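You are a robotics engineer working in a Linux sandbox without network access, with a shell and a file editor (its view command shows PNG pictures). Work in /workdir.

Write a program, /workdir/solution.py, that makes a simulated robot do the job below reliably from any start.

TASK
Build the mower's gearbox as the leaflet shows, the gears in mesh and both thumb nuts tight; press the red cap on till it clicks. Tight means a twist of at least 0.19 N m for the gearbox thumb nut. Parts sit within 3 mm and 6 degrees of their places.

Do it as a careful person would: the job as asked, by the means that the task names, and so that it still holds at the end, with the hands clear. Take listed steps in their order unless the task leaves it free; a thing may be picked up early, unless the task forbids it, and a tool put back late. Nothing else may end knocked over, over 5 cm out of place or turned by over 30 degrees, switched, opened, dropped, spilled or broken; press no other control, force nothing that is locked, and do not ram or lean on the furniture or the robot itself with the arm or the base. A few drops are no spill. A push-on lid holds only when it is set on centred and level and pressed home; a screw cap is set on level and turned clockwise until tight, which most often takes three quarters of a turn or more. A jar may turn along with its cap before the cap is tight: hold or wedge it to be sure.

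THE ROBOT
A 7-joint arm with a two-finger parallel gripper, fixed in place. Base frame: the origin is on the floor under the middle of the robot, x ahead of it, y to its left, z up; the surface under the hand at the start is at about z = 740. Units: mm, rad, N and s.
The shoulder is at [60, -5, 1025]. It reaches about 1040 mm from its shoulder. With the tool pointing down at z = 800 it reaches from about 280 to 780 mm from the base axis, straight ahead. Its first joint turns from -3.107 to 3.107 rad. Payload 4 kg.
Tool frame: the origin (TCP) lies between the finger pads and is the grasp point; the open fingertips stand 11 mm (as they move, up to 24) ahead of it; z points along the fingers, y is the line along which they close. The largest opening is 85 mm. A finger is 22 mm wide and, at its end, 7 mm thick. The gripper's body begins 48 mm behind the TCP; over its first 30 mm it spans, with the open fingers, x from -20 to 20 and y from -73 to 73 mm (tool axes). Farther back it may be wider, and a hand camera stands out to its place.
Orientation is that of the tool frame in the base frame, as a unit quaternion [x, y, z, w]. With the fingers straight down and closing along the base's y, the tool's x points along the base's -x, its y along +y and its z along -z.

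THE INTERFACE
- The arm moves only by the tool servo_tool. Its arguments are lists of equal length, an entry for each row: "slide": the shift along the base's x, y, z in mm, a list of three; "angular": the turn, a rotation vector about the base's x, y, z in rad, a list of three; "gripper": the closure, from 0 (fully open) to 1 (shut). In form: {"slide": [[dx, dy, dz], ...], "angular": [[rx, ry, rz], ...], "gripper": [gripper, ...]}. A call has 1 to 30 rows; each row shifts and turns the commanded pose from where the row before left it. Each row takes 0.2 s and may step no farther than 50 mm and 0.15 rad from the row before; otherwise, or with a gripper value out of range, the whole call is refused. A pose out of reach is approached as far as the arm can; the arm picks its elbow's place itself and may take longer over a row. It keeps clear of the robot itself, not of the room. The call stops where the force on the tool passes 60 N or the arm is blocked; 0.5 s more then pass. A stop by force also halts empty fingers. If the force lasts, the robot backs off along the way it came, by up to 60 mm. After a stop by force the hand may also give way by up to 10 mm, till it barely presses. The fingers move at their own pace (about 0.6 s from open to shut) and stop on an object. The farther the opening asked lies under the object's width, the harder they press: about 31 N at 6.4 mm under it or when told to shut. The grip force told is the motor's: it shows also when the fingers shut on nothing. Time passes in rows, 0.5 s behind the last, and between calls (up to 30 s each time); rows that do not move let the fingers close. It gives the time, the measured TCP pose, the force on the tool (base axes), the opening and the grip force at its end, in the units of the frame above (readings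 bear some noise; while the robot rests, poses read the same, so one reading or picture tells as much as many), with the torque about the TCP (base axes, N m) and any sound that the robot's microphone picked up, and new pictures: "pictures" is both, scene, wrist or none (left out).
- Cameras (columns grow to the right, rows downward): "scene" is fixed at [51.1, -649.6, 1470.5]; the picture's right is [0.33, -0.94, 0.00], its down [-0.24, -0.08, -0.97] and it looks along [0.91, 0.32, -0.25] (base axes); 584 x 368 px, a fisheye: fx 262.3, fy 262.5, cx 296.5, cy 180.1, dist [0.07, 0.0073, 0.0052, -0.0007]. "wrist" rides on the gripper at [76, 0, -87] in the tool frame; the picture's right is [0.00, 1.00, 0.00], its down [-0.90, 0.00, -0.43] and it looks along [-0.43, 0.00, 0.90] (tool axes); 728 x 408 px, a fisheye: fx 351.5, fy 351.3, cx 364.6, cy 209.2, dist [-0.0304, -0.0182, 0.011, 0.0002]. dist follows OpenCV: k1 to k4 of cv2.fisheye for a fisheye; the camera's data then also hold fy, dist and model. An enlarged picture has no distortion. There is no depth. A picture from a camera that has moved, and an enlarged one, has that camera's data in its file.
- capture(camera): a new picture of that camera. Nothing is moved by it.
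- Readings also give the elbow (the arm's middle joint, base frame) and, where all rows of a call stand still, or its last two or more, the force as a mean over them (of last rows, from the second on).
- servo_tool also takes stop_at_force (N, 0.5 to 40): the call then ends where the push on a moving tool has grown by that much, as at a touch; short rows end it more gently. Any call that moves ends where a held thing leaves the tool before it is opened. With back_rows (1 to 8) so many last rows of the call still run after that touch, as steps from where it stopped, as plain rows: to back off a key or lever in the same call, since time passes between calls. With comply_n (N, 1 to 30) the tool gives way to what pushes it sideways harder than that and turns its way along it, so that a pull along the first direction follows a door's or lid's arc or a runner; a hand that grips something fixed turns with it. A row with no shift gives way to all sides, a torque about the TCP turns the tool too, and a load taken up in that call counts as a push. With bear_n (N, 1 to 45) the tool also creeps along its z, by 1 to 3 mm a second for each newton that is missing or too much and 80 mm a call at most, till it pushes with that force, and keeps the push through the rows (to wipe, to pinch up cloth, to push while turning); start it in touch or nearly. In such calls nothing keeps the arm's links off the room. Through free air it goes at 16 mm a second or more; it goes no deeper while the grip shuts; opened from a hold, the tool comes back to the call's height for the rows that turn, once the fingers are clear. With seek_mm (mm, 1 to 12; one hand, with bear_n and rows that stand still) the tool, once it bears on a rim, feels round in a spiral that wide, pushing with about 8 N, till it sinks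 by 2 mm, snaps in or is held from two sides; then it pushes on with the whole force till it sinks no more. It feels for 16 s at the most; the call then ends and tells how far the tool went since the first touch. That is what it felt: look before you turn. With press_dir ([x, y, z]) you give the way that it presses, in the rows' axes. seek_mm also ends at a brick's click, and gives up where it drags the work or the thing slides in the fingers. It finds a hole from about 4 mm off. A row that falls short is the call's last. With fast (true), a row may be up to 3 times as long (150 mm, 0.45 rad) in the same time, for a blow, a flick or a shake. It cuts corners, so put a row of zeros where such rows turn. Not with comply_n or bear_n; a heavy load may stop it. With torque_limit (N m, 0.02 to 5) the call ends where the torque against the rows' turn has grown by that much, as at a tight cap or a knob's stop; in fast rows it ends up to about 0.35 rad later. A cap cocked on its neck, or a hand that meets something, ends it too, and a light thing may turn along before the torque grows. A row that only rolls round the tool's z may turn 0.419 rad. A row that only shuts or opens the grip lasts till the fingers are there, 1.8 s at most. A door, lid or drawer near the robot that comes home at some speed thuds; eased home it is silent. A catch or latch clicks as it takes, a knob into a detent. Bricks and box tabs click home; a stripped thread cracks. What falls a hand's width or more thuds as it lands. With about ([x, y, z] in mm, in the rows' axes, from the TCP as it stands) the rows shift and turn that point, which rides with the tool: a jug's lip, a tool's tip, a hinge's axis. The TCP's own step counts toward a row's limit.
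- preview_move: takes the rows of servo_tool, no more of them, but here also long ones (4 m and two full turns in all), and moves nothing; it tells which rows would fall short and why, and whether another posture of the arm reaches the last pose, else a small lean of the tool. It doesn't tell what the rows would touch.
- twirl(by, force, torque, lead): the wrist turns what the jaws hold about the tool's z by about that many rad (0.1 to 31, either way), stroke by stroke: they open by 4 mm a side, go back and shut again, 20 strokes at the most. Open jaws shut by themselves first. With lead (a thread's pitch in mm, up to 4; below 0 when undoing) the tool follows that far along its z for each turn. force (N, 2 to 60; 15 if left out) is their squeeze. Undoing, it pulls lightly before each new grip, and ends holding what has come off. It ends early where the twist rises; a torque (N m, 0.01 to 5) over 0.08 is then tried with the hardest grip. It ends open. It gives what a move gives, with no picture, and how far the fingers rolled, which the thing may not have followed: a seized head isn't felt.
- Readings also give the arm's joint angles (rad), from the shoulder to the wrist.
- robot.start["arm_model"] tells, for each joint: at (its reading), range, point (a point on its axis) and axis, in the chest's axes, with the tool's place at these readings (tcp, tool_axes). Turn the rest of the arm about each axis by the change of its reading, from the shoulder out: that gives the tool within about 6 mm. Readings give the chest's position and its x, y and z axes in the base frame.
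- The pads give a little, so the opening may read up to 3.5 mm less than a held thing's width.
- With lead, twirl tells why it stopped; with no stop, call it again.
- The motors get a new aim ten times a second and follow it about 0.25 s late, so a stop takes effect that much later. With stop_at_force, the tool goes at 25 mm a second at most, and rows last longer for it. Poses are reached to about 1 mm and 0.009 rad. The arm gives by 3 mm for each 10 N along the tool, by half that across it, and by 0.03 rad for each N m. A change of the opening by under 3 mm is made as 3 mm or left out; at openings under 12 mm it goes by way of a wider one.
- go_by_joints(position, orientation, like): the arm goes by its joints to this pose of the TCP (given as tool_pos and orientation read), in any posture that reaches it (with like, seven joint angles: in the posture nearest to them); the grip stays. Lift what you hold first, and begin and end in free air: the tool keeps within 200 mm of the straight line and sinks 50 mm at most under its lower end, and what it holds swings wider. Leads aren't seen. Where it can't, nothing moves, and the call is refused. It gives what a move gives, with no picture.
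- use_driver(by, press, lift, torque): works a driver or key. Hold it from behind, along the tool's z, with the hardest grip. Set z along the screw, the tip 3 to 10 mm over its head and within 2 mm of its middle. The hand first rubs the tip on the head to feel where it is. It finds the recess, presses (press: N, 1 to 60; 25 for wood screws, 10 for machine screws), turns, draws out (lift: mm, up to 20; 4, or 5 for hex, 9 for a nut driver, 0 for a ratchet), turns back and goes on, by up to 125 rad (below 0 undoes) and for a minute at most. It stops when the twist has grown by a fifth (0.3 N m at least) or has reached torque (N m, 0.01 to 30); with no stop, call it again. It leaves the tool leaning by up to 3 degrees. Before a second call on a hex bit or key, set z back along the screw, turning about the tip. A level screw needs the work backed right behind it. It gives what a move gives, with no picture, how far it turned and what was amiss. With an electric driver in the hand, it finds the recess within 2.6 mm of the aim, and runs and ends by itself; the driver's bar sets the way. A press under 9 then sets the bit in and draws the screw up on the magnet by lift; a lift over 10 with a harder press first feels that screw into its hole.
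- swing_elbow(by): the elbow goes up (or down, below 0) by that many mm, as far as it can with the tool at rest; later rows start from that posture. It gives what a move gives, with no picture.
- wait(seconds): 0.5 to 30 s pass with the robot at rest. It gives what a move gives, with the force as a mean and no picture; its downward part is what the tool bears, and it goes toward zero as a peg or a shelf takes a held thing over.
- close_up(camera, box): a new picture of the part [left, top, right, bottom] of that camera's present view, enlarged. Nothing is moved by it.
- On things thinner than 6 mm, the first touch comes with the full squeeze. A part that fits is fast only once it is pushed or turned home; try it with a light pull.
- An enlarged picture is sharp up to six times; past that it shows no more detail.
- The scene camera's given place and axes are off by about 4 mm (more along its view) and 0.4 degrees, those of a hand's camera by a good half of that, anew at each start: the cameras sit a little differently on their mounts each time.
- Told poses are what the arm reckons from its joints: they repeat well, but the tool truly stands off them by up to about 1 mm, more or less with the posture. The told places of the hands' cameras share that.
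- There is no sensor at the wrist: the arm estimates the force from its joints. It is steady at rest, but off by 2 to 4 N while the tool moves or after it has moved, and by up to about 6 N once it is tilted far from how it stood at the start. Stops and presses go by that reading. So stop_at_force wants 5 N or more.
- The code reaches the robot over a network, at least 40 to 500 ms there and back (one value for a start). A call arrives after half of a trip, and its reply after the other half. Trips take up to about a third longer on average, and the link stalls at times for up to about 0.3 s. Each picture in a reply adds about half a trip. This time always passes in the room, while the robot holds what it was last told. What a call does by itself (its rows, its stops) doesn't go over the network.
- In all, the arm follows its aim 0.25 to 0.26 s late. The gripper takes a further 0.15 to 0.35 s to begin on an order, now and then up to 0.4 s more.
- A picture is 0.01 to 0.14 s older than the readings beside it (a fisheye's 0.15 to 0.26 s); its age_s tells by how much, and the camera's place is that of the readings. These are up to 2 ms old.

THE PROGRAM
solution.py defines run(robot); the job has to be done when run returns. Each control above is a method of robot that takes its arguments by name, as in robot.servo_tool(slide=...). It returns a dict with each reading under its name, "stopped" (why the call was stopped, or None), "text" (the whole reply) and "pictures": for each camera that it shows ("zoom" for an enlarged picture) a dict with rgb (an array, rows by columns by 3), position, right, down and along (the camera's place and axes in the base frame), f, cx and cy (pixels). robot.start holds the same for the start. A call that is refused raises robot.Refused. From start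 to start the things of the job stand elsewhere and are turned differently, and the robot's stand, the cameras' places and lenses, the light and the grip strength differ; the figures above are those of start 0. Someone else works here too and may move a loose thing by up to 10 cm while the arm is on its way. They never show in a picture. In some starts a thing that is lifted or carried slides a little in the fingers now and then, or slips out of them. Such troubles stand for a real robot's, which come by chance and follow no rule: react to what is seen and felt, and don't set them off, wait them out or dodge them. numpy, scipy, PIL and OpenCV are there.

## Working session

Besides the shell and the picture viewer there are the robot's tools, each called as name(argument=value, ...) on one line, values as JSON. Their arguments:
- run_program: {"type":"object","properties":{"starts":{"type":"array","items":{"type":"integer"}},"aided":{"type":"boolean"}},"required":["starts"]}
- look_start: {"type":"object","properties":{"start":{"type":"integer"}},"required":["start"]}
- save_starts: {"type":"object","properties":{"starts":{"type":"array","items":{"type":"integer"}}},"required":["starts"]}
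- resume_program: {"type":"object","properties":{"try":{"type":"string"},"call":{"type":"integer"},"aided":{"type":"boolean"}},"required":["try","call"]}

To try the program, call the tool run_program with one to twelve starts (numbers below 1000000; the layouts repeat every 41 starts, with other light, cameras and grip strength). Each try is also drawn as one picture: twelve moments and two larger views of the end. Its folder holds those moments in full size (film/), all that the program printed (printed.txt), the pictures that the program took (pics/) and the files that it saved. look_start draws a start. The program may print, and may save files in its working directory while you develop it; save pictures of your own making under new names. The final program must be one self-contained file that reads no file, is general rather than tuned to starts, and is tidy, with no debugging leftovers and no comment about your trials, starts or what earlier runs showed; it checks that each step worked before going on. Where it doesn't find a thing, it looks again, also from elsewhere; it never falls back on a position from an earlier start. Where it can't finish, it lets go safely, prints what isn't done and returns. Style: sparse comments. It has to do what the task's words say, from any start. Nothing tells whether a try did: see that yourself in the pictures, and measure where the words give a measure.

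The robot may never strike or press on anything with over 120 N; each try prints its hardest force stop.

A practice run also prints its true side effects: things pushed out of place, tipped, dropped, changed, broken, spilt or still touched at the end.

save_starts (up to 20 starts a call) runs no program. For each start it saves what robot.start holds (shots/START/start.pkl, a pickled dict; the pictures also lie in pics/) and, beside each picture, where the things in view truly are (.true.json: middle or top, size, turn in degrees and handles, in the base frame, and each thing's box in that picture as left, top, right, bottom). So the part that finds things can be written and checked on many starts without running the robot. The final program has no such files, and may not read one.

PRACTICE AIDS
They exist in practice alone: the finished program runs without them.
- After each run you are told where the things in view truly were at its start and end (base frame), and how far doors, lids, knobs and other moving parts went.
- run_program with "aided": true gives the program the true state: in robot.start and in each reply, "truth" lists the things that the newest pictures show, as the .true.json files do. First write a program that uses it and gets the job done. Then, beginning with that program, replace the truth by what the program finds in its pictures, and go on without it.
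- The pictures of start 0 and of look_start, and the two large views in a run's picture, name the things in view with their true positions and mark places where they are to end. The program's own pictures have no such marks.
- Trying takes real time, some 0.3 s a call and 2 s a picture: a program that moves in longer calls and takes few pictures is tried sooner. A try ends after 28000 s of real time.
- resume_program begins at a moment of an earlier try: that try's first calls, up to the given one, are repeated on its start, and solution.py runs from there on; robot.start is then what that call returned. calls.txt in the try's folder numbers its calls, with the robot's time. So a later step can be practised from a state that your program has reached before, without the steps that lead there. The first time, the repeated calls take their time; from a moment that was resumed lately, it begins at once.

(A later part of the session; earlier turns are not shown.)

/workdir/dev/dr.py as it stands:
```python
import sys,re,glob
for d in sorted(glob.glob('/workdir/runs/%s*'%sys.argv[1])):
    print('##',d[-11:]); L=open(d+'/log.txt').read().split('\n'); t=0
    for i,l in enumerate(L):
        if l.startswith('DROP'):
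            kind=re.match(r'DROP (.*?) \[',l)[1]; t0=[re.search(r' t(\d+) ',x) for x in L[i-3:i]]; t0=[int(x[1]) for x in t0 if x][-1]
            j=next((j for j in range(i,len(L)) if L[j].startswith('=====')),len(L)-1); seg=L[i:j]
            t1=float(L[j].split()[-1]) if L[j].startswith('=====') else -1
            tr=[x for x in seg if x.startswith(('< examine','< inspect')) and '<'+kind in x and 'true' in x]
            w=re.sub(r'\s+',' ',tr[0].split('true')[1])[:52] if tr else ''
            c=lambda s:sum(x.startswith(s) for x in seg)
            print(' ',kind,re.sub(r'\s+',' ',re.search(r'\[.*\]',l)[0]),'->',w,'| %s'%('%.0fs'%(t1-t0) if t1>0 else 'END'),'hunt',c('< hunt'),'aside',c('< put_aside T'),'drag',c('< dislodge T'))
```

```bash
cd /workdir && ls dev/src && wc -l dev/src/*.py && ls runs | tail -5 && python dev/dr.py 039 | cut -c1-200 | head -80
```

```text
10_geom.py
20_shape.py
22_fixtures.py
25_hand.py
30_view.py
50_arm.py
55_motion.py
60_world.py
70_grip.py
75_hand.py
78_fetch.py
80_build.py
   169 dev/src/10_geom.py
   195 dev/src/20_shape.py
   128 dev/src/22_fixtures.py
    72 dev/src/25_hand.py
   301 dev/src/30_view.py
   158 dev/src/50_arm.py
   116 dev/src/55_motion.py
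   468 dev/src/60_world.py
   121 dev/src/70_grip.py
   128 dev/src/75_hand.py
   221 dev/src/78_fetch.py
   295 dev/src/80_build.py
  2372 total
039_start59
039_start60
039_start61
039_start62
039_start64
## 039_start58
  plain shaft [119. -0. 956.] ->  [105. 31.7 776. ] tilt 90 z [768.0, 784.0] yaw -112 | 360s hunt 2 aside 2 drag 1
  output shaft [146. 9. 922.] ->  [ 72.5 20.4 810. ] tilt 0 z [770.0, 850.0] yaw -4 1 | 134s hunt 1 aside 0 drag 0
  input shaft [ 24. 3. 945.] ->  [ 49.2 28.2 785. ] tilt 103 z [745.0, 825.0] yaw -6 | END hunt 48 aside 2 drag 0
## 039_start59
  plain shaft [139. 24. 957.] ->  [156.5 -34.9 776. ] tilt 90 z [769.0, 783.0] yaw 10 | 143s hunt 2 aside 0 drag 0
  bronze gear [181. -0. 904.] ->  [191.9 -20.8 842. ] tilt 10 z [825.0, 859.0] yaw 22 | END hunt 64 aside 2 drag 0
## 039_start60
  bushing [-118. -75. 912.] ->  [-215.6 -120.1 751. ] tilt 180 z [740.0, 762.0] yaw | 129s hunt 0 aside 0 drag 0
  dowel pin [228. 46. 911.] ->  [308.1 24. 744. ] tilt 90 z [740.0, 748.0] yaw -58  | 257s hunt 0 aside 1 drag 0
  plain shaft [258. 44. 957.] ->  [309. 89. 746.] tilt 90 z [740.0, 752.0] yaw -27 4s | 96s hunt 0 aside 0 drag 0
  double gear [-167. -33. 939.] ->  [-228.7 -61.1 752. ] tilt 0 z [740.0, 764.0] yaw 12 | 82s hunt 0 aside 0 drag 0
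  double gear [-37. 75. 938.] ->  [-89. 98.2 759. ] tilt 10 z [737.0, 782.0] yaw -88  | 261s hunt 0 aside 1 drag 1
  bronze gear [201. -16. 905.] ->  [ 341.5 -122.9 750. ] tilt 180 z [740.0, 759.0] yaw | END hunt 64 aside 0 drag 0
## 039_start61
  plain shaft [279. 0. 957.] ->  [305.1 -5.3 780. ] tilt 0 z [740.0, 820.0] yaw -28  | 71s hunt 0 aside 0 drag 0
  short spacer [ 14. 51. 895.] ->  [-60.6 108.7 744. ] tilt 0 z [740.0, 749.0] yaw 251 | 73s hunt 0 aside 0 drag 0
  double gear [ 2. 61. 940.] ->  [-69.6 119.7 752. ] tilt 0 z [740.0, 764.0] yaw 61  | 78s hunt 0 aside 0 drag 0
## 039_start62
  bushing [180. -1. 908.] ->  [ 0.6 0.2 767. ] tilt 0 z [756.0, 778.0] yaw 50 19s | 334s hunt 1 aside 2 drag 0
  double gear [-111. 16. 939.] ->  [-195.9 11.8 752. ] tilt 0 z [740.0, 764.0] yaw 80  | 89s hunt 0 aside 0 drag 0
  double gear [-71. 30. 938.] ->  [-145.7 28. 752. ] tilt 0 z [740.0, 764.0] yaw 73 3 | 85s hunt 0 aside 0 drag 0
  cover [ 125. -111. 940.] ->  [ 149.6 -183.2 752. ] tilt 0 z [740.0, 764.0] yaw - | 90s hunt 0 aside 0 drag 0
  thumb nut [-161. -133. 887.] ->  | 3366s hunt 24 aside 2 drag 8
## 039_start64
  plain shaft [140. 2. 957.] ->  [125.1 39.5 776. ] tilt 90 z [768.0, 784.0] yaw 262 | 366s hunt 2 aside 2 drag 1
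  input shaft [ 450. -113. 945.] ->  [ 400.1 -135.2 758. ] tilt 96 z [725.0, 792.0] yaw  | 336s hunt 0 aside 2 drag 0
  double gear [-168. -29. 938.] ->  [-231.3 -53.7 752. ] tilt 0 z [740.0, 764.0] yaw 18 | 92s hunt 0 aside 0 drag 0
  double gear [-212. -34. 938.] ->  [-251.8 -45.9 752. ] tilt 0 z [740.0, 764.0] yaw 91 | 96s hunt 0 aside 0 drag 0
  bronze gear [309. -91. 904.] ->  [ 328. -116.8 765. ] tilt 23 z [733.0, 798.0] yaw - | 1003s hunt 16 aside 0 drag 5
  cover [103. -78. 940.] ->  [ 127.2 -154.9 752. ] tilt 0 z [740.0, 764.0] yaw 4 | 98s hunt 0 aside 0 drag 0
  thumb nut [247. -0. 915.] ->  | 325s hunt 1 aside 0 drag 0
```

```bash
cd /workdir && cat dev/src/78_fetch.py
```

```text
ON_ITS_SIDE = {"bushing": 73, "dowel pin": 90, "plain shaft": 90, "output shaft": 90, "input shaft": 103,
               "short spacer": 90, "long spacer": 90, "thumb nut": 79, "pulley": 90, "red cap": 90}
DRAG_OPENING = 60


class Porter:
    """Fetches parts, and puts them down on the bench to take them in a better hold or to get them out of the way."""

    def __init__(self, world, gripper):
        self.world, self.arm, self.gripper = world, world.arm, gripper

    def source(self, thing):
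        """Looks closely at a thing; gives the site to take it from, or None if it is not there."""
        world = self.world
        views = world.inspect(thing)
        if thing in world.loose and thing.kind in STOCK and not thing.examined_as and (thing.tilt > 0.1 or thing.misses):
            world.examine(thing, thing.kind)
        if thing not in world.loose:
            return None
        height = thing.pose.p[2] + thing.model.lowest(thing.tilt) - BENCH_Z if thing.kind in STOCK else 0
        thing.pose = thing.pose.moved(UP * -height * (abs(height) < 1.5))
        if thing.kind == "double gear":
            poses = spins(thing.pose, 12, phase(views, thing, thing.model.tooth_edges(1), 12)[0] + PI / 12)
        else:
            ends = [thing.pose] + [thing.pose @ Pose(UP * thing.model.centre[2] * 2, DOWN)] * (thing.kind in REVERSIBLE)
            poses = [pose for end in ends for pose in spins(end, 24, heading(end.R[2]) * (thing.freedom is LYING))]
        return Site(world, thing, poses, taking=True)

    def choose(self, kind):
        """A loose part of the kind, and the site to take it from."""
        for _ in range(6):
            stubborn = sum(thing.kind == kind and len(thing.misses) % 6 == 5 for thing in self.world.loose)
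            known = self.world.gather(kind, 1 + stubborn)
            if not known and not self.uncover():
                break
            if known:
                thing = min(known, key=lambda t: (len(t.misses) // 2, t.trust < SURE, t.tilt > 0.2,
                                                  np.linalg.norm(t.centre - self.arm.pose.p)))
                source = self.source(thing)
                if source:
                    return thing, source
        raise Failed(f"no {kind} was found")

    def resting_sites(self, thing):
        """Sites on the bench for a part: first where it stands or tips onto its bottom, then where it lies on its
        side, turned so that it can be stood up from there."""
        model, places = thing.model, self.world.free_places(thing.model.size / 2, thing.centre)

        def tilted(tilt):
            sideways = vec(1.3, 1.6, 1.9, -1.3, -1.6, -1.9)
            return [Site(self.world, thing, [pose for yaw in self.arm.azimuth(place) + sideways
                                             for pose in spins(model.resting(*place, tilt, yaw), 2)]) for place in places]

        upright = [Site(self.world, thing, spun(model, *place, np.arange(24) * PI / 12)) for place in places]
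        if thing.kind not in ON_ITS_SIDE:
            yield upright
            return
        tipping, lying = 0.6 * np.arctan2(model.rz[1, 0], model.centre[2]), np.radians(ON_ITS_SIDE[thing.kind])
        yield upright + (tilted(tipping) if tipping > 0.5 and thing.tilt > 1 else [])
        yield tilted(lying) + (tilted(lying + 0.45) if thing.tilt > 2.5 else [])

    def put_down(self, pose):
        gripper = self.gripper
        gripper.carry(pose.moved(UP * 30))
        gripper.look_at_held()
        gripper.move(pose.moved(UP * 8), 5.0, stop_at_force=8)
        gripper.move(pose.moved(UP * -6), 1.2, stop_at_force=6)
        thing = gripper.release()
        thing.pose = pose
        self.world.loose.append(thing)
        gripper.back_off()

    def put_aside(self, thing, source):
        """Moves a part to a free place on the bench, if it can be taken."""
        ways = [hold for zone in range(len(ZONES[thing.kind])) for hold in holds(thing.kind, zone)] + end_holds(thing.kind)
        for targets in self.resting_sites(thing):
            plan = cheapest(plan_carry(ways, source, target) for target in targets)
            if plan:
                self.gripper.take(thing, plan)
                self.put_down(plan.end)
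                return True
        return False

    def clear(self, thing):
        source = self.source(thing)
        if source and self.world.is_surplus(thing):
            self.world.forget(thing)
        return thing in self.world.loose and self.put_aside(thing, source)

    def make_room(self, point, spared):
        """Moves the nearest part away from a point; tells whether there is more room than was thought."""
        def distance(thing):
            return np.linalg.norm((thing.centre - point)[:2]) - thing.model.size / 2

        near = [thing for thing in self.world.loose if thing is not spared and thing.kind in STOCK and distance(thing) < 100]
        return (any(thing in self.world.loose and self.clear(thing) for thing in sorted(near, key=distance))
                or any(thing not in self.world.loose for thing in near))

    def shift_cover(self, point):
        """Puts the cover farther from a point that it lies close to."""
        for cover in self.world.loose:
            if cover.kind != "cover":
                continue
            outline = cover.pose(np.vstack([cover.model.all_edges(4)[0], grid(np.arange(-20, 230, 6), span(48, 6), (5,))]))
            shifts = np.array(sorted(patch(150, 10), key=np.linalg.norm))
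            gaps = np.linalg.norm((outline + shifts[:, None] - point)[..., :2], axis=2).min(1)
            room = HeightMap(self.world.obstacles(cover), cover.centre - 400, cover.centre + 400, 2.0, BENCH_Z)
            free = (room.at(outline + shifts[:, None], room.grown(8)) <= BENCH_Z).all(1)
            good = free & (gaps > 55) & self.world.on_bench(cover.centre + shifts, 50)
            if gaps[0] < 35 and good.any():
                goal = cover.pose.moved(shifts[good][0])
                self.fetch_cover(goal, 0.5)
                self.put_down(goal)
                return True
        return False

    def ways_out(self, thing, clearance):
        """The directions in which a part can slide or roll, with what it gains in room and reach."""
        core = thing.pose(thing.model.kernel)
        space = sum(np.minimum(cv2.distanceTransform(np.uint8(clearance.map.z < core[:, 2].min() + above), cv2.DIST_L2, 5), enough)
                    for above, enough in ((0, 30), (45, 60)))
        for way in polar(1.0, np.arange(24) * PI / 12):
            room = vec(*(clearance.map.at(core + way * length, space).min() for length in range(0, 50, 5)))
            strain = [max(abs(np.linalg.norm((thing.centre + way * length - self.arm.shoulder)[:2]) - 520), 150) for length in (0, 40)]
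            gain = room.mean() - room[0] + 0.3 * (strain[0] - strain[1])
            if room[:5].min() > room[0] - 1 and gain > 0 and self.world.on_bench(thing.centre + 60 * way, 20):
                yield way, gain

    def drags(self, thing, clearance):
        """Ways to draw a part along with one fingertip on its top, as (cost, pose of the hand, shift)."""
        points, ways = np.vstack(thing.blocks), list(self.ways_out(thing, clearance))
        top = points[points[:, 2] > points[:, 2].max() - 1].mean(0)
        for yaw, pitch, roll in grid(np.arange(24) * PI / 12, span(0.45, 0.15), span(0.45, 0.15)):
            R, tilt = facing(yaw, pitch) @ turn(EX * roll), np.hypot(pitch, roll)
            if tilt > 0.5 or min(self.arm.ease(Pose(top + UP * z, R)) for z in (20, 20 + HOVER)) < 0.1:
                continue
            hand = hand_points(DRAG_OPENING) @ R.T
            cost = 2 * tilt + sum(np.linalg.norm(rotvec_of(R @ tried.T)) < 0.4 for tried in thing.misses)
            for x, y, side in grid((0, 5, -5, 8, -8, 10, -10), (0, 2.5, -2.5), (1, -1)):
                tool = Pose(top + UP * 3 * tilt - R @ (x, y + side * (DRAG_OPENING / 2 + 3.5), fingertip(DRAG_OPENING)), R)
                margin = min(clearance(hand + tool.p), 4)
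                for way, gain in ways if margin else ():
                    along, across, ahead = way @ R
                    pad = min((11 + x * np.sign(along)) / (abs(along) + 1e-3), (3.5 + y * np.sign(across)) / (abs(across) + 1e-3))
                    rolling = abs(np.cross(way, thing.pose.axis)[2])
                    length = min(2 * pad / rolling, 35) if rolling > 0.1 else 25
                    yield (cost + 0.03 * abs(x) + 0.1 * abs(y) + 0.5 / margin - ahead - np.log(gain * length * (2 - rolling)),
                           tool, way * length)

    def dislodge(self, thing):
        """Draws a part away from what it stands or lies against."""
        arm, world = self.arm, self.world
        clearance = Clearance(world.obstacles(thing), thing.centre)
        for _, tool, shift in sorted(self.drags(thing, clearance), key=lambda drag: drag[0]):
            if all(clearance(tool.moved(share * shift)(hand_points(DRAG_OPENING))) for share in (0.25, 0.5, 0.75, 1)):
                thing.misses.append(tool.R)
                world.pilot.travel(tool.moved(UP * 30), DRAG_OPENING)
                arm.go(tool.moved(UP * 2), 4.0, stop_at_force=8)
                arm.bear_down(6)
                arm.shift(shift, 2.5, stop_at_force=15)
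                self.gripper.back_off()
                thing.pose = thing.pose.moved(0.4 * shift)
                world.examine(thing, thing.kind)
                if thing in world.loose and thing.trust < SURE:
                    world.forget(thing)
                return True
        return False

    def uncover(self):
        """Stands up a part that lies, since it may hide another."""
        for thing in sorted(self.world.loose, key=lambda thing: -thing.model.size):
            if thing in self.world.loose and thing.tilt > 0.2:
                self.world.lost_at.append(thing.centre)
                if self.clear(thing) or thing not in self.world.loose:
                    return True
        return False

    def fetch(self, kind, goal, most_lean):
        """Takes a part in a hold that suits the goal pose; gives the turn about its axis that it will have there."""
        if kind == "cover":
            return self.fetch_cover(goal, most_lean)
        ways = [hold for hold in holds(kind) if hold.lean <= most_lean + 0.01 and (most_lean or not hold.pose.p[0])]
        for _ in range(8):
            thing, source = self.choose(kind)
            target = Site(self.world, thing, spins(goal))
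            plan = plan_carry(ways, source, target)
            if plan:
                self.gripper.take(thing, plan)
                return plan.end.yaw - goal.yaw
            if all(target.best(hold)[1] is None for hold in ways):
                helped = self.make_room(goal.p, thing)
            else:
                helped = (self.put_aside(thing, source) or self.make_room(thing.centre, thing)
                          or self.shift_cover(thing.centre) or self.dislodge(thing))
            if not helped:
                thing.misses.append(np.eye(3))
                thing.examined_as.clear()
        raise Failed(f"there is no way to take the {kind}")

    def fetch_cover(self, goal, most_lean):
        """Takes the cover by its handle's faces or, where the wrist cannot turn so far, by the handle's ends."""
        handles = [(Pose.flat(*HANDLE, PI * (side + 0.5 * (1 - zone))), [hold for hold in holds("cover", zone) if hold.lean < most_lean])
                   for zone in (0, 1) for side in (0, 1)]
        for _ in range(3):
            cover, _ = self.choose("cover")
            plan = cheapest(plan_carry(ways, Site(self.world, cover, [cover.pose @ handle], taking=True),
                                       Site(self.world, cover, [goal @ handle])) for handle, ways in handles)
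            if plan:
                self.gripper.take(cover, plan)
                return 0.0
            self.make_room(cover.pose(HANDLE), cover)
        raise Failed("there is no way to take the cover")

    def put_back(self):
        """Puts down what the hand holds, as it holds it."""
        gripper = self.gripper
        thing, hold = gripper.held, Hold(gripper.grip, gripper.zone, gripper.width)
        thing.pose = gripper.carried
        poses = (site.best(hold)[1] for sites in self.resting_sites(thing) for site in sites)
        self.put_down(next(filter(None, poses), gripper.origin))
```

```bash
cd /workdir && cat dev/src/60_world.py
```

```text
# ---------------------------------------------------------------- what is on the bench

BENCH = (-550, 750, -274, 420)
STOCK = {"bushing": 2, "dowel pin": 2, "plain shaft": 2, "output shaft": 1, "input shaft": 1, "short spacer": 2,
         "long spacer": 2, "double gear": 2, "bronze gear": 1, "thumb nut": 2, "pulley": 1, "red cap": 1}
USUAL = {kind: (0,) for kind in STOCK if kind != "plain shaft"} | {"thumb nut": (79,), "input shaft": (0, 103)}
FALLEN = {"bushing": (73, 180), "dowel pin": (90,), "plain shaft": (0, 90), "output shaft": (90,), "input shaft": (60,),
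          "short spacer": (90,), "long spacer": (90,), "double gear": (180,), "bronze gear": (180,),
          "thumb nut": (0, 180), "pulley": (90, 180), "red cap": (90, 180)}
REVERSIBLE = ("dowel pin", "plain shaft", "short spacer", "long spacer")
SURE, LIKELY, POSSIBLE, FAINT = 0.42, 0.3, 0.21, 0.16


class World:
    def __init__(self, arm):
        self.arm = arm
        self.pilot = Pilot(arm, self.obstacles)
        self.housing = None
        self.fixed, self.loose = [], []
        self.views, self.lost_at = [], []

    @property
    def things(self):
        return self.fixed + self.loose

    def others(self, thing):
        return [other for other in self.things if other is not thing]

    def obstacles(self, without=None):
        blocks = [block for thing in self.others(without) for block in thing.blocks]
        if self.housing:
            left, right, front, back = BENCH
            blocks += [self.housing.pose(prism(rectangle(right + 5, right + 900, front - 600, back), BENCH_Z, 1800)),
                       self.housing.pose(prism(rectangle(left, right, back, back + 100), BENCH_Z, 1000))]
        return blocks

    def find_housing(self):
        arm, model = self.arm, MODELS["housing"]
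        for azimuth, radius in [(a, r) for r in (560, 400, 720) for a in (0, 0.75, -0.75, 0.37, -0.37, 1.3, -1.3)]:
            target = arm.shoulder * (1, 1, 0) + polar(radius, azimuth, RIM_Z)
            view = self.pilot.view_from(target, 430, 260, lowest=SAFE_Z)
            poses = [pose for d in patch(140, 140) for pose in spun(model, *(target + d)[:2], 0, np.arange(24) * PI / 24)]
            value, pose = search([view], model, poses, patch(70, 10), 10)
            for _ in range(2 if value > 0.15 else 0):
                centre = pose(model.centre)
                view = self.pilot.view_from(vec(*centre[:2], RIM_Z), 430, 190, lowest=SAFE_Z)
                poses = spun(model, *centre[:2], 0, pose.yaw + grid((0, PI), (-0.05, 0, 0.05)).sum(1))
                value, pose = search([view], model, poses, grid(span(130, 4), span(16, 4), (0,)) @ pose.R.T, 4, tries=6)
                if value > 0.45:
                    self.housing = Thing("housing", pose)
                    self.fixed.append(self.housing)
                    return
        raise Failed("the housing was not found")

    def survey(self, requests):
        """The views that the arm can take, out of those asked for."""
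        views = []
        for request in requests:
            with suppress(Failed):
                views.append(self.pilot.view_from(*request))
        return views

    def overview(self):
        places = grid((-410, -155, 100, 355, 610), (-140, 150), (BENCH_Z,))
        places = np.vstack([places[::2], places[::-2]])
        return self.survey((self.housing.pose(place), 500, 215, None, 0.0, SAFE_Z) for place in places)

    def calibrate(self, views):
        """Learns how the camera sits on its mount, from views of the housing from all sides."""
        housing, camera = self.housing, self.arm.camera
        views = list(views)
        for u, distance, yaw, slant in ((20, 200, PI, 0.2), (100, 330, 0.7 * PI, 0.25), (100, 240, PI / 2, 0.3),
                                        (100, 330, 0.3 * PI, -0.2), (180, 200, 0, 0.2)):
            yaws = housing.pose.yaw + yaw + vec(0, 0.3, -0.3, 0.7, -0.7)
            views += self.survey([(housing.pose((u, 0, 800)), distance, 0.5 * distance, yaws, slant, 880)])

        def place(x):
            camera.mount(x[3:])
            return Pose.flat(x[0], x[1], 0, x[2])

        start = np.r_[housing.pose.p[:2], housing.pose.yaw, camera.error]
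        x, support = fit(views, visible_edges(housing.model), place, start, [10, 10, 0.05, 3, 3, 3, 0.01, 0.01, 0.01],
                         (30, 20, 12, 8, 5, 3, 2, 2))
        housing.pose = place(x)
        if support < 0.4:
            raise Failed("the camera could not be calibrated")
        return views

    def of_kind(self, *kinds):
        return [thing for thing in self.things if thing.kind in kinds]

    def unfitted(self, kind):
        return STOCK.get(kind, 1) - sum(thing.kind == kind for thing in self.fixed)

    def is_surplus(self, thing):
        """Whether all the parts of its kind are accounted for by likelier ones."""
        def merit(part):
            return part.trust + (part in self.fixed) + 0.2 * (part.tilt < 0.1)

        return sum(other is not thing and merit(other) > merit(thing) for other in self.of_kind(thing.kind)) >= STOCK[thing.kind]

    @property
    def furniture(self):
        return self.of_kind("housing", "cover", "rack", "leaflet")

    def on_bench(self, points, margin=0):
        u, v, _ = self.housing.pose.inv(points).T
        return np.minimum.reduce([u - BENCH[0], BENCH[1] - u, v - BENCH[2], BENCH[3] - v]) > margin

    def balance(self, views):
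        """Learns the colours of the grey housing and the blue bench."""
        def hue(points):
            seen = [view.pixels(view.project(points[view.shows(points, [self.housing])]), 2) for view in views]
            return np.median(np.hstack([np.array(view.hues())[:2, pixels] for view, pixels in zip(views, seen)]), 1)

        self.arm.camera.cast += hue(self.housing.pose(grid(np.arange(-10, 210, 5), span(35, 5), (FLOOR_Z,))))
        self.arm.camera.bench = hue(self.housing.pose(grid(np.arange(*BENCH[:2], 20), np.arange(*BENCH[2:], 20), (BENCH_Z,))))[0]

    def find_leaflet(self, views):
        model = MODELS["leaflet"]
        poses = [self.housing.pose @ Pose.flat(u, 200, BENCH_Z, yaw) for u in (-60, 90, 240) for yaw in span(0.45, 0.05)]
        shifts = grid(span(80, 8), span(110, 8), (0,)) @ self.housing.pose.R.T
        value, pose = search(views, model, poses, shifts, 8, [self.housing], tries=5)
        if value < LIKELY / 2:
            raise Failed("the leaflet was not found")
        self.fixed = [self.housing, Thing("leaflet", pose)]

    def find_board(self, kind, views):
        """Looks for the cover or the rack where its colour is densest."""
        model = MODELS[kind]
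        colour = COLOURS.index(model.stripes[0][0])
        shape = [len(np.arange(*limits, 10)) for limits in (BENCH[:2], BENCH[2:])]
        points = self.housing.pose(grid(np.arange(*BENCH[:2], 10), np.arange(*BENCH[2:], 10), (BENCH_Z + 12,)))
        coloured = np.zeros(len(points), np.float32)
        for view in views:
            coloured = np.maximum(coloured, view.likeness[view.pixels(view.project(points), 2), colour] * view.shows(points))
        density = cv2.GaussianBlur(coloured.reshape(shape), (0, 0), 4.5).ravel()
        for _ in range(3):
            place = points[density.argmax()]
            density[np.linalg.norm(points - place, axis=1) < 110] = 0
            poses = spun(model, *place[:2], BENCH_Z, np.arange(72) * PI / 36)
            near = sorted(views, key=lambda view: np.linalg.norm(view.project(place) - view.rows / 2))[:2]
            value, pose = search(near, model, poses, patch(60, 6), 6, self.of_kind("housing", "leaflet"), tries=6)
            if value > LIKELY:
                self.loose.append(Thing(kind, pose, value))
                return

    def find_racked_shafts(self, views):
        model = MODELS["plain shaft"]
        for rack in self.of_kind("rack") * (len(self.of_kind("plain shaft")) < STOCK["plain shaft"]):
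            for at in RACK:
                pose = refine(views, model, Pose(rack.pose((*at, RACK_TOP - RACK_DEPTH))), FLAT / 5, 2, self.furniture)
                shaft = Thing("plain shaft", pose, score(views, model, pose, self.furniture)[0])
                if shaft.trust > FAINT and not self.collides(shaft):
                    self.loose.append(shaft)

    def ground(self, centre, half):
        """The heights of what a part may rest on."""
        blocks = [block for thing in self.fixed + self.of_kind("cover", "rack") if thing.kind != "leaflet" for block in thing.blocks]
        return HeightMap(blocks, centre - half, centre + half, 1.0, BENCH_Z)

    def footing(self, ground, centre, half, step):
        """Places round the centre, grouped by the height of what a part would stand on there."""
        points = patch(half, step) + centre * (1, 1, 0)
        heights, beside = np.round(ground.at(points)), np.round(ground.at(points, ground.grown(2)))
        around = np.round(ground.at(points, cv2.erode(ground.z, disc(3))))
        allowed = (beside == heights) & ((around == heights) | (heights < FLOOR_Z)) & (heights < RIM_Z + 6)
        for leaflet in self.of_kind("leaflet"):
            allowed &= leaflet.model.relief.at(leaflet.pose.inv(points)) < 40
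        allowed &= self.on_bench(points, -6)
        return [(z, points[allowed & (heights == z)]) for z in np.unique(heights[allowed])]

    def rough_guesses(self, views, rests, place):
        """Likely poses for each kind and tilt; place(model, lift) gives where to search, how widely, and a weight."""
        rough = []
        for kind, tilts in rests.items():
            model = MODELS[kind]
            step = 2.0 if model.radius < 8 else 3.0
            for tilt in np.radians(tilts):
                centre, half, weight = place(model, model.resting(0, 0, 0, tilt)(model.centre)[2])
                probes = patch(half + model.radius, (half + model.radius) / 2) + vec(*centre[:2], BENCH_Z + 1)
                others = [t for t in self.furniture if any(t.hides(probes, view.eye).any() for view in views)]
                turns = 1 if tilt % PI == 0 else int(np.clip(model.size / 2, 16, 40))
                ground = self.ground(centre, half + model.size / 2 + 4)
                for z, points in self.footing(ground, centre, half, step):
                    for yaw in np.arange(turns) * 2 * PI / turns:
                        pose = model.resting(0, 0, z, tilt, yaw)
                        free = points[ground.clears(pose(model.kernel), points)] if ground.z.max() > z else points
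                        if len(free):
                            values, _ = match(views, model, pose, free, step, others)
                            rough.append(Thing(kind, pose.moved(free[values.argmax()]), values.max() * weight))
        return rough

    def polish(self, views, rough, most=3):
        """The best of the rough guesses, fitted to the views."""
        rough = sorted(rough, key=lambda thing: -thing.trust)
        found = []
        for guess in rough:
            if guess.trust < 0.6 * rough[0].trust or len(found) >= 8:
                break
            if sum(thing.kind == guess.kind for thing in found) < most and not self.collides(guess):
                yaws = span(0.09, 0.03) if guess.freedom is LYING else [0]
                poses = [guess.pose.turned(UP * yaw, guess.centre) for yaw in yaws]
                trust, pose = search(views, guess.model, poses, patch(5, 1), 1.6, self.furniture, FLAT, 1)
                found.append(Thing(guess.kind, pose, trust))
        return sorted(found, key=lambda thing: -thing.trust)

    def strays(self, view, without=None):
        """Masks of the spots in a picture that no known thing accounts for."""
        scale = view.f / (view.eye[2] - BENCH_Z)
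        uv = grid(np.arange(0, view.cols, 8), np.arange(0, view.rows, 8))
        over = self.on_bench(view.on_plane(uv, BENCH_Z)).reshape(view.cols // 8, -1).T.astype(np.uint8)
        over = cv2.erode(cv2.resize(over, (view.cols, view.rows)), disc(4 * scale)) > 0
        known = view.silhouette([block for thing in self.others(without) for block in thing.blocks], 4 * scale)
        mask = cv2.morphologyEx((view.foreground & over).astype(np.uint8), cv2.MORPH_CLOSE, disc(2 * scale))
        mask = cv2.morphologyEx(mask * ~known, cv2.MORPH_OPEN, disc(2.2 * scale))
        count, labels = cv2.connectedComponents(mask)
        return [labels == k for k in range(1, count)]

    def identify(self, spot, view, views):
        """The part that a spot in the view most likely shows."""
        middle, radius = cv2.minEnclosingCircle(np.argwhere(spot)[:, ::-1].astype(np.float32))
        ground = view.on_plane(middle, BENCH_Z + 10)
        radius /= view.scale(ground)
        others = [v for v in views if v is not view and v.shows(ground[None], self.furniture)[0]]
        views = [view] + sorted(others, key=lambda v: -v.scale(ground))[:2]

        def place(model, lift):
            return view.on_plane(middle, BENCH_Z + lift), min(abs(radius - model.size / 2) + 8, 50), min(model.size / radius / 2, 1) ** 0.6

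        found = []
        for rests, weight in ((USUAL, 1.0), (FALLEN, 0.9)):
            rests = {kind: tilts for kind, tilts in rests.items() if self.unfitted(kind)}
            for thing in self.polish(views, self.rough_guesses(views, rests, place)):
                share = view.silhouette(thing.blocks, 3 * view.scale(ground))[spot].mean()
                thing.trust *= weight * (0.25 + 0.75 * share) * (share > 0.15)
                thing.trust *= 0.75 if self.is_surplus(thing) else 1
                found.append(thing)
            if any(thing.trust > SURE for thing in found):
                break
        return max(found, key=lambda thing: thing.trust, default=None)

    def collides(self, thing):
        """The known parts that the thing would overlap."""
        core = thing.pose(np.linspace(0.2, 1.8, 7)[:, None] * UP * thing.model.centre)

        def holds(other):
            x, y, z = other.pose.inv(core).T
            return any(0 < h < other.model.height and r < other.model.width_at(h, h) / 2 + 2 for r, h in zip(np.hypot(x, y), z))

        return [other for other in self.of_kind(*STOCK) if other is not thing and holds(other)]

    def forget(self, thing):
        self.loose.remove(thing)
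        self.lost_at.append(thing.centre)

    def recheck(self, thing, views):
        """Fits a loose thing anew where the views show it well, and forgets it if it is not there."""
        others = self.others(thing)
        views = [view for view in views if view.inside(view.project(thing.centre), 0.05 * view.rows)
                 and score([view], thing.model, thing.pose, others)[1] > 0.5]
        if views:
            views = sorted(views, key=lambda view: -view.scale(thing.centre))[:3]
            least = np.clip(0.7 * thing.trust, POSSIBLE, LIKELY) if thing.examined_as else LIKELY
            far = np.linalg.norm(views[0].eye - thing.centre) > 350
            thing.trust, thing.pose = search(views, thing.model, [thing.pose], patch(6, 2), 2, others, thing.freedom)
            if thing.trust < (FAINT if far else least):
                self.forget(thing)
            elif thing.trust < least:
                thing.inspected = False

    def review(self, views):
        """Brings what is known of the loose things up to date with the views."""
        for thing in list(self.loose):
            self.recheck(thing, views)
        for kind in ("cover", "rack"):
            if not self.of_kind(kind):
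                self.find_board(kind, views)
        self.find_racked_shafts(views)
        spots = [(view, spot) for view in views for spot in self.strays(view)]
        for view, spot in sorted(spots, key=lambda s: -s[1].sum() / s[0].f ** 2 * (s[0].eye[2] - BENCH_Z) ** 2):
            if view.silhouette([block for thing in self.things for block in thing.blocks], 4)[spot].mean() < 0.7:
                thing = self.identify(spot, view, views)
                if thing and thing.trust > FAINT:
                    self.loose.append(thing)

    def take_stock(self):
        self.arm.follow([(pose, FAST) for pose in self.pilot.rise(self.arm.pose, SAFE_Z)])
        self.housing, self.fixed, self.loose = None, [], []
        self.find_housing()
        self.views = self.overview()
        self.balance(self.views)
        self.find_leaflet(self.views)
        self.views = self.calibrate(self.views)
        self.find_leaflet(self.views)
        self.review(self.views[:10])
        for kind in STOCK:
            self.gather(kind, self.unfitted(kind))
        self.views, self.lost_at = [], []

    def close_views(self, thing, *sides):
        radius = max(0.6 * thing.model.size, 45) + 25
        yaws = self.arm.azimuth(thing.centre) + SIDES
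        views = self.survey((thing.centre, 2.5 * radius, radius, yaws + side, 0.4, 0.0, thing) for side in sides)
        if not views:
            self.loose.remove(thing)
        return views

    def inspect(self, thing):
        """Looks closely at where a thing is thought to be."""
        views = self.close_views(thing, 0.0)
        self.review(views)
        for other in self.loose:
            other.inspected |= np.linalg.norm(other.centre - thing.centre) < 40
        return views

    def can_rest(self, guess, instead_of):
        """Whether a part in that pose would be borne on all sides of its middle."""
        model, centre = guess.model, guess.centre
        skin = guess.pose(np.vstack([polar(model.width_at(z, z) / 2, np.arange(12) * PI / 6, z)
                                     for z in np.linspace(0.5, model.height - 0.5, 24)]))
        ground = HeightMap(self.obstacles(instead_of), centre - model.size, centre + model.size, 1.0, BENCH_Z)
        touching = (skin - centre)[ground.at(skin, ground.grown(3)) > skin[:, 2] - 4, :2].astype(np.float32)
        return len(touching) > 0 and cv2.pointPolygonTest(cv2.convexHull(touching), (0, 0), True) > -0.15 * model.size - 2

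    def distinctness(self, thing, views):
        """Low for a slender part that fits the views as well when slid along its axis, as it does on a long edge."""
        if thing.model.height < 5 * thing.model.radius:
            return 1.0
        here, *slid = [score(views, thing.model, thing.pose.moved(share * thing.model.height * thing.pose.axis), self.furniture)[0]
                       for share in (0, 0.5, -0.5)]
        return 1 - 0.6 * ramp(max(slid) / (here + 1e-3), 0.62, 0.85)

    def examine(self, thing, kind):
        """Looks at a thing from two sides and tries a kind of part on it in every attitude, as it may lean on something."""
        views = self.close_views(thing, 1.1, -1.1)
        if not views:
            return
        model, centre, least = MODELS[kind], thing.centre, np.clip(0.5 * thing.trust, POSSIBLE, LIKELY)
        others = [other for other in self.others(thing) if other in self.fixed or other.tilt < 0.1 or other.examined_as]
        ground, coarse = self.ground(centre, 100), max(2.0, model.size / 14)
        levels = np.unique(np.round(ground.at(patch(model.size / 2, 3) + centre)))
        levels = sorted(levels, key=lambda z: abs(centre[2] - model.size / 4 - z))[:3]
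        tilts = np.linspace(0, PI, 17)[:9 if kind in REVERSIBLE else None]
        poses = [model.resting(*centre[:2], z, tilt, yaw) for z in levels for tilt in tilts
                 for yaw in np.linspace(0, 2 * PI, 1 + int(30 * np.sin(tilt)), endpoint=False)]
        shifts = patch(16 + abs(model.size - thing.model.size) / 2, coarse)
        trust, pose = search(views, model, poses, shifts, coarse, others, FREE, 10, ground)
        leaning = Thing(kind, pose, trust - 0.04)
        tilt = min(np.radians(USUAL.get(kind, ()) + FALLEN[kind]), key=lambda tilt: abs(tilt - leaning.tilt))
        rests = [model.resting(*leaning.centre[:2], z, tilt, heading(pose.axis)) for z in levels]
        trust, pose = search(views, model, rests, patch(5, 1), 1.5, others, ground=ground)
        guesses = [Thing(kind, pose, trust)] + [leaning] * (leaning.freedom is LYING)
        rival = max((guess for guess in guesses if self.can_rest(guess, thing)), key=lambda guess: guess.trust,
                    default=Thing(kind, pose, 0.0))
        thing.trust, thing.pose = search(views, thing.model, [thing.pose], patch(4, 1), 1.5, others, thing.freedom)
        covered = np.zeros(2)
        for view in views:
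            masks = [view.silhouette(guess.blocks, 3 * view.scale(centre)) for guess in (thing, rival)]
            spots = np.any([np.zeros_like(masks[0])] + self.strays(view, thing), 0)
            covered += [(mask & spots).sum() + 200 * view.scale(centre) ** 2 for mask in masks]
        if (rival.trust - 0.06) * covered[1] ** 0.7 > thing.trust * covered[0] ** 0.7 and rival.trust > 0.7 * thing.trust:
            thing.kind, thing.model, thing.pose, thing.trust = kind, model, rival.pose, rival.trust
        sunk = thing.freedom is LYING and not ground.clears(thing.pose(thing.model.kernel), UP[None])[0]
        thing.trust *= 0.4 if sunk else self.distinctness(thing, views)
        thing.inspected = True
        thing.examined_as.add(kind)
        if thing.trust < least:
            self.forget(thing)
        elif thing.trust > SURE:
            self.loose = [other for other in self.loose if other.kind not in STOCK or other.trust > thing.trust
                          or thing not in self.collides(other)]

    def circuit(self):
        """Closer views into the housing and of its ledge from all round."""
        housing = self.housing.pose
        places = [(u, v, PI / 2 if v >= 0 else -PI / 2, 0.5 * (v != 0)) for v in (-65, 0, 65) for u in (-30, 100, 230)]
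        return self.survey((housing((u, v, 765)), 280, 110, housing.yaw + yaw + vec(0, 0.5, -0.5, 1, -1, PI), slant)
                           for u, v, yaw, slant in places)

    def hunt(self, kind, views, tilts):
        """The likeliest places of a part on or beside other things and along the bench's edge, where no spot shows."""
        tiles = patch(1100, 36) + vec(*self.housing.centre[:2], BENCH_Z)
        tiles = tiles[self.on_bench(tiles, -25)]
        clutter = HeightMap([block for thing in self.things if thing.kind != "leaflet" for block in thing.blocks],
                            tiles.min(0), tiles.max(0), 4.0, BENCH_Z)
        edge = self.housing.pose.inv(tiles)[:, 1] < BENCH[2] + 35
        rough = []
        for tile in tiles[edge | (clutter.at(tiles, clutter.grown(22)) > BENCH_Z)]:
            for view in views:
                if view.inside(view.project(tile)):
                    rough += self.rough_guesses([view], {kind: tilts}, lambda model, lift: (tile, 18, 1))
        found = []
        for guess in sorted(rough, key=lambda thing: -thing.trust)[:60]:
            if not self.collides(guess) and all(np.linalg.norm(guess.centre - other.centre) > 10 for other in found):
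                near = [view for view in views if score([view], guess.model, guess.pose, self.things)[1] > 0.5]
                values = [search([view], guess.model, [guess.pose], patch(3, 1), 1.5, self.things)[0] for view in near]
                guess.trust = np.mean(sorted(values + [0, FAINT])[-2:]) * self.distinctness(guess, near) ** 0.5
                found.append(guess)
        return [thing for thing in sorted(found, key=lambda thing: -thing.trust)[:3] if thing.trust > POSSIBLE]

    def doubtful(self):
        """The parts that are faint or do not stand, for as long as they are known."""
        for thing in sorted(self.loose, key=lambda thing: -thing.model.size):
            if thing in self.loose and thing.kind in STOCK and (thing.trust < SURE or thing.tilt > 0.1):
                yield thing

    def searches(self, kind):
        """Searches ever more widely, pausing after each attempt."""
        yield
        nearby = []
        while self.lost_at:
            views = self.survey([(vec(*self.lost_at.pop()[:2], BENCH_Z), 400, 170)])
            self.review(views)
            nearby += views
            yield
        for take_views in (None, self.overview, self.circuit, self.overview):
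            views = take_views() if take_views else self.views + nearby
            if take_views:
                self.review(views)
                yield
            if kind not in STOCK:
                continue
            for thing in self.doubtful():
                if not thing.inspected:
                    self.inspect(thing)
                    yield
            for thing in self.doubtful():
                if kind not in thing.examined_as:
                    self.examine(thing, kind)
                    yield
            for tilts in (USUAL.get(kind, ()), FALLEN[kind]):
                for thing in self.hunt(kind, views, tilts):
                    self.loose.append(thing)
                    self.examine(thing, kind)
                    if thing in self.loose and thing.trust < SURE:
                        self.loose.remove(thing)
                    yield

    def gather(self, kind, count):
        """The loose parts of a kind, once so many are known or the search is exhausted."""
        for _ in self.searches(kind):
            for thing in self.doubtful():
                if thing.kind == kind and not thing.inspected:
                    self.inspect(thing)
            for thing in self.doubtful():
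                if thing.kind == kind and kind not in thing.examined_as:
                    self.examine(thing, kind)
            if sum(thing.kind == kind and thing.trust > LIKELY for thing in self.loose) >= count:
                break
        return [thing for thing in self.loose if thing.kind == kind]

    def free_places(self, radius, near):
        """A few bare places on the bench within easy reach, the nearest first."""
        low = self.arm.shoulder - 900
        room = HeightMap(self.obstacles(), low, low + 1800, 4.0, BENCH_Z)
        space = 4 * cv2.distanceTransform((room.z <= BENCH_Z).astype(np.uint8), cv2.DIST_L2, 5)
        places = self.housing.pose(grid(np.arange(-400, 600, 20), np.arange(-240, 120, 20), (BENCH_Z,)))
        reach = np.linalg.norm((places - self.arm.shoulder)[:, :2], axis=1)
        cost = (np.linalg.norm(places - near, axis=1) + 3 * np.maximum(abs(reach - 520) - 70, 0)
                + 12 * np.maximum(radius + 70 - room.at(places, space), 0))
        usable = self.on_bench(places, radius + 30) & (room.at(places, space) > radius + 15)
        chosen = []
        for place in places[usable][np.argsort(cost[usable])]:
            if len(chosen) < 4 and all(np.linalg.norm(place - other) > 70 for other in chosen):
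                chosen.append(place)
        return chosen
```

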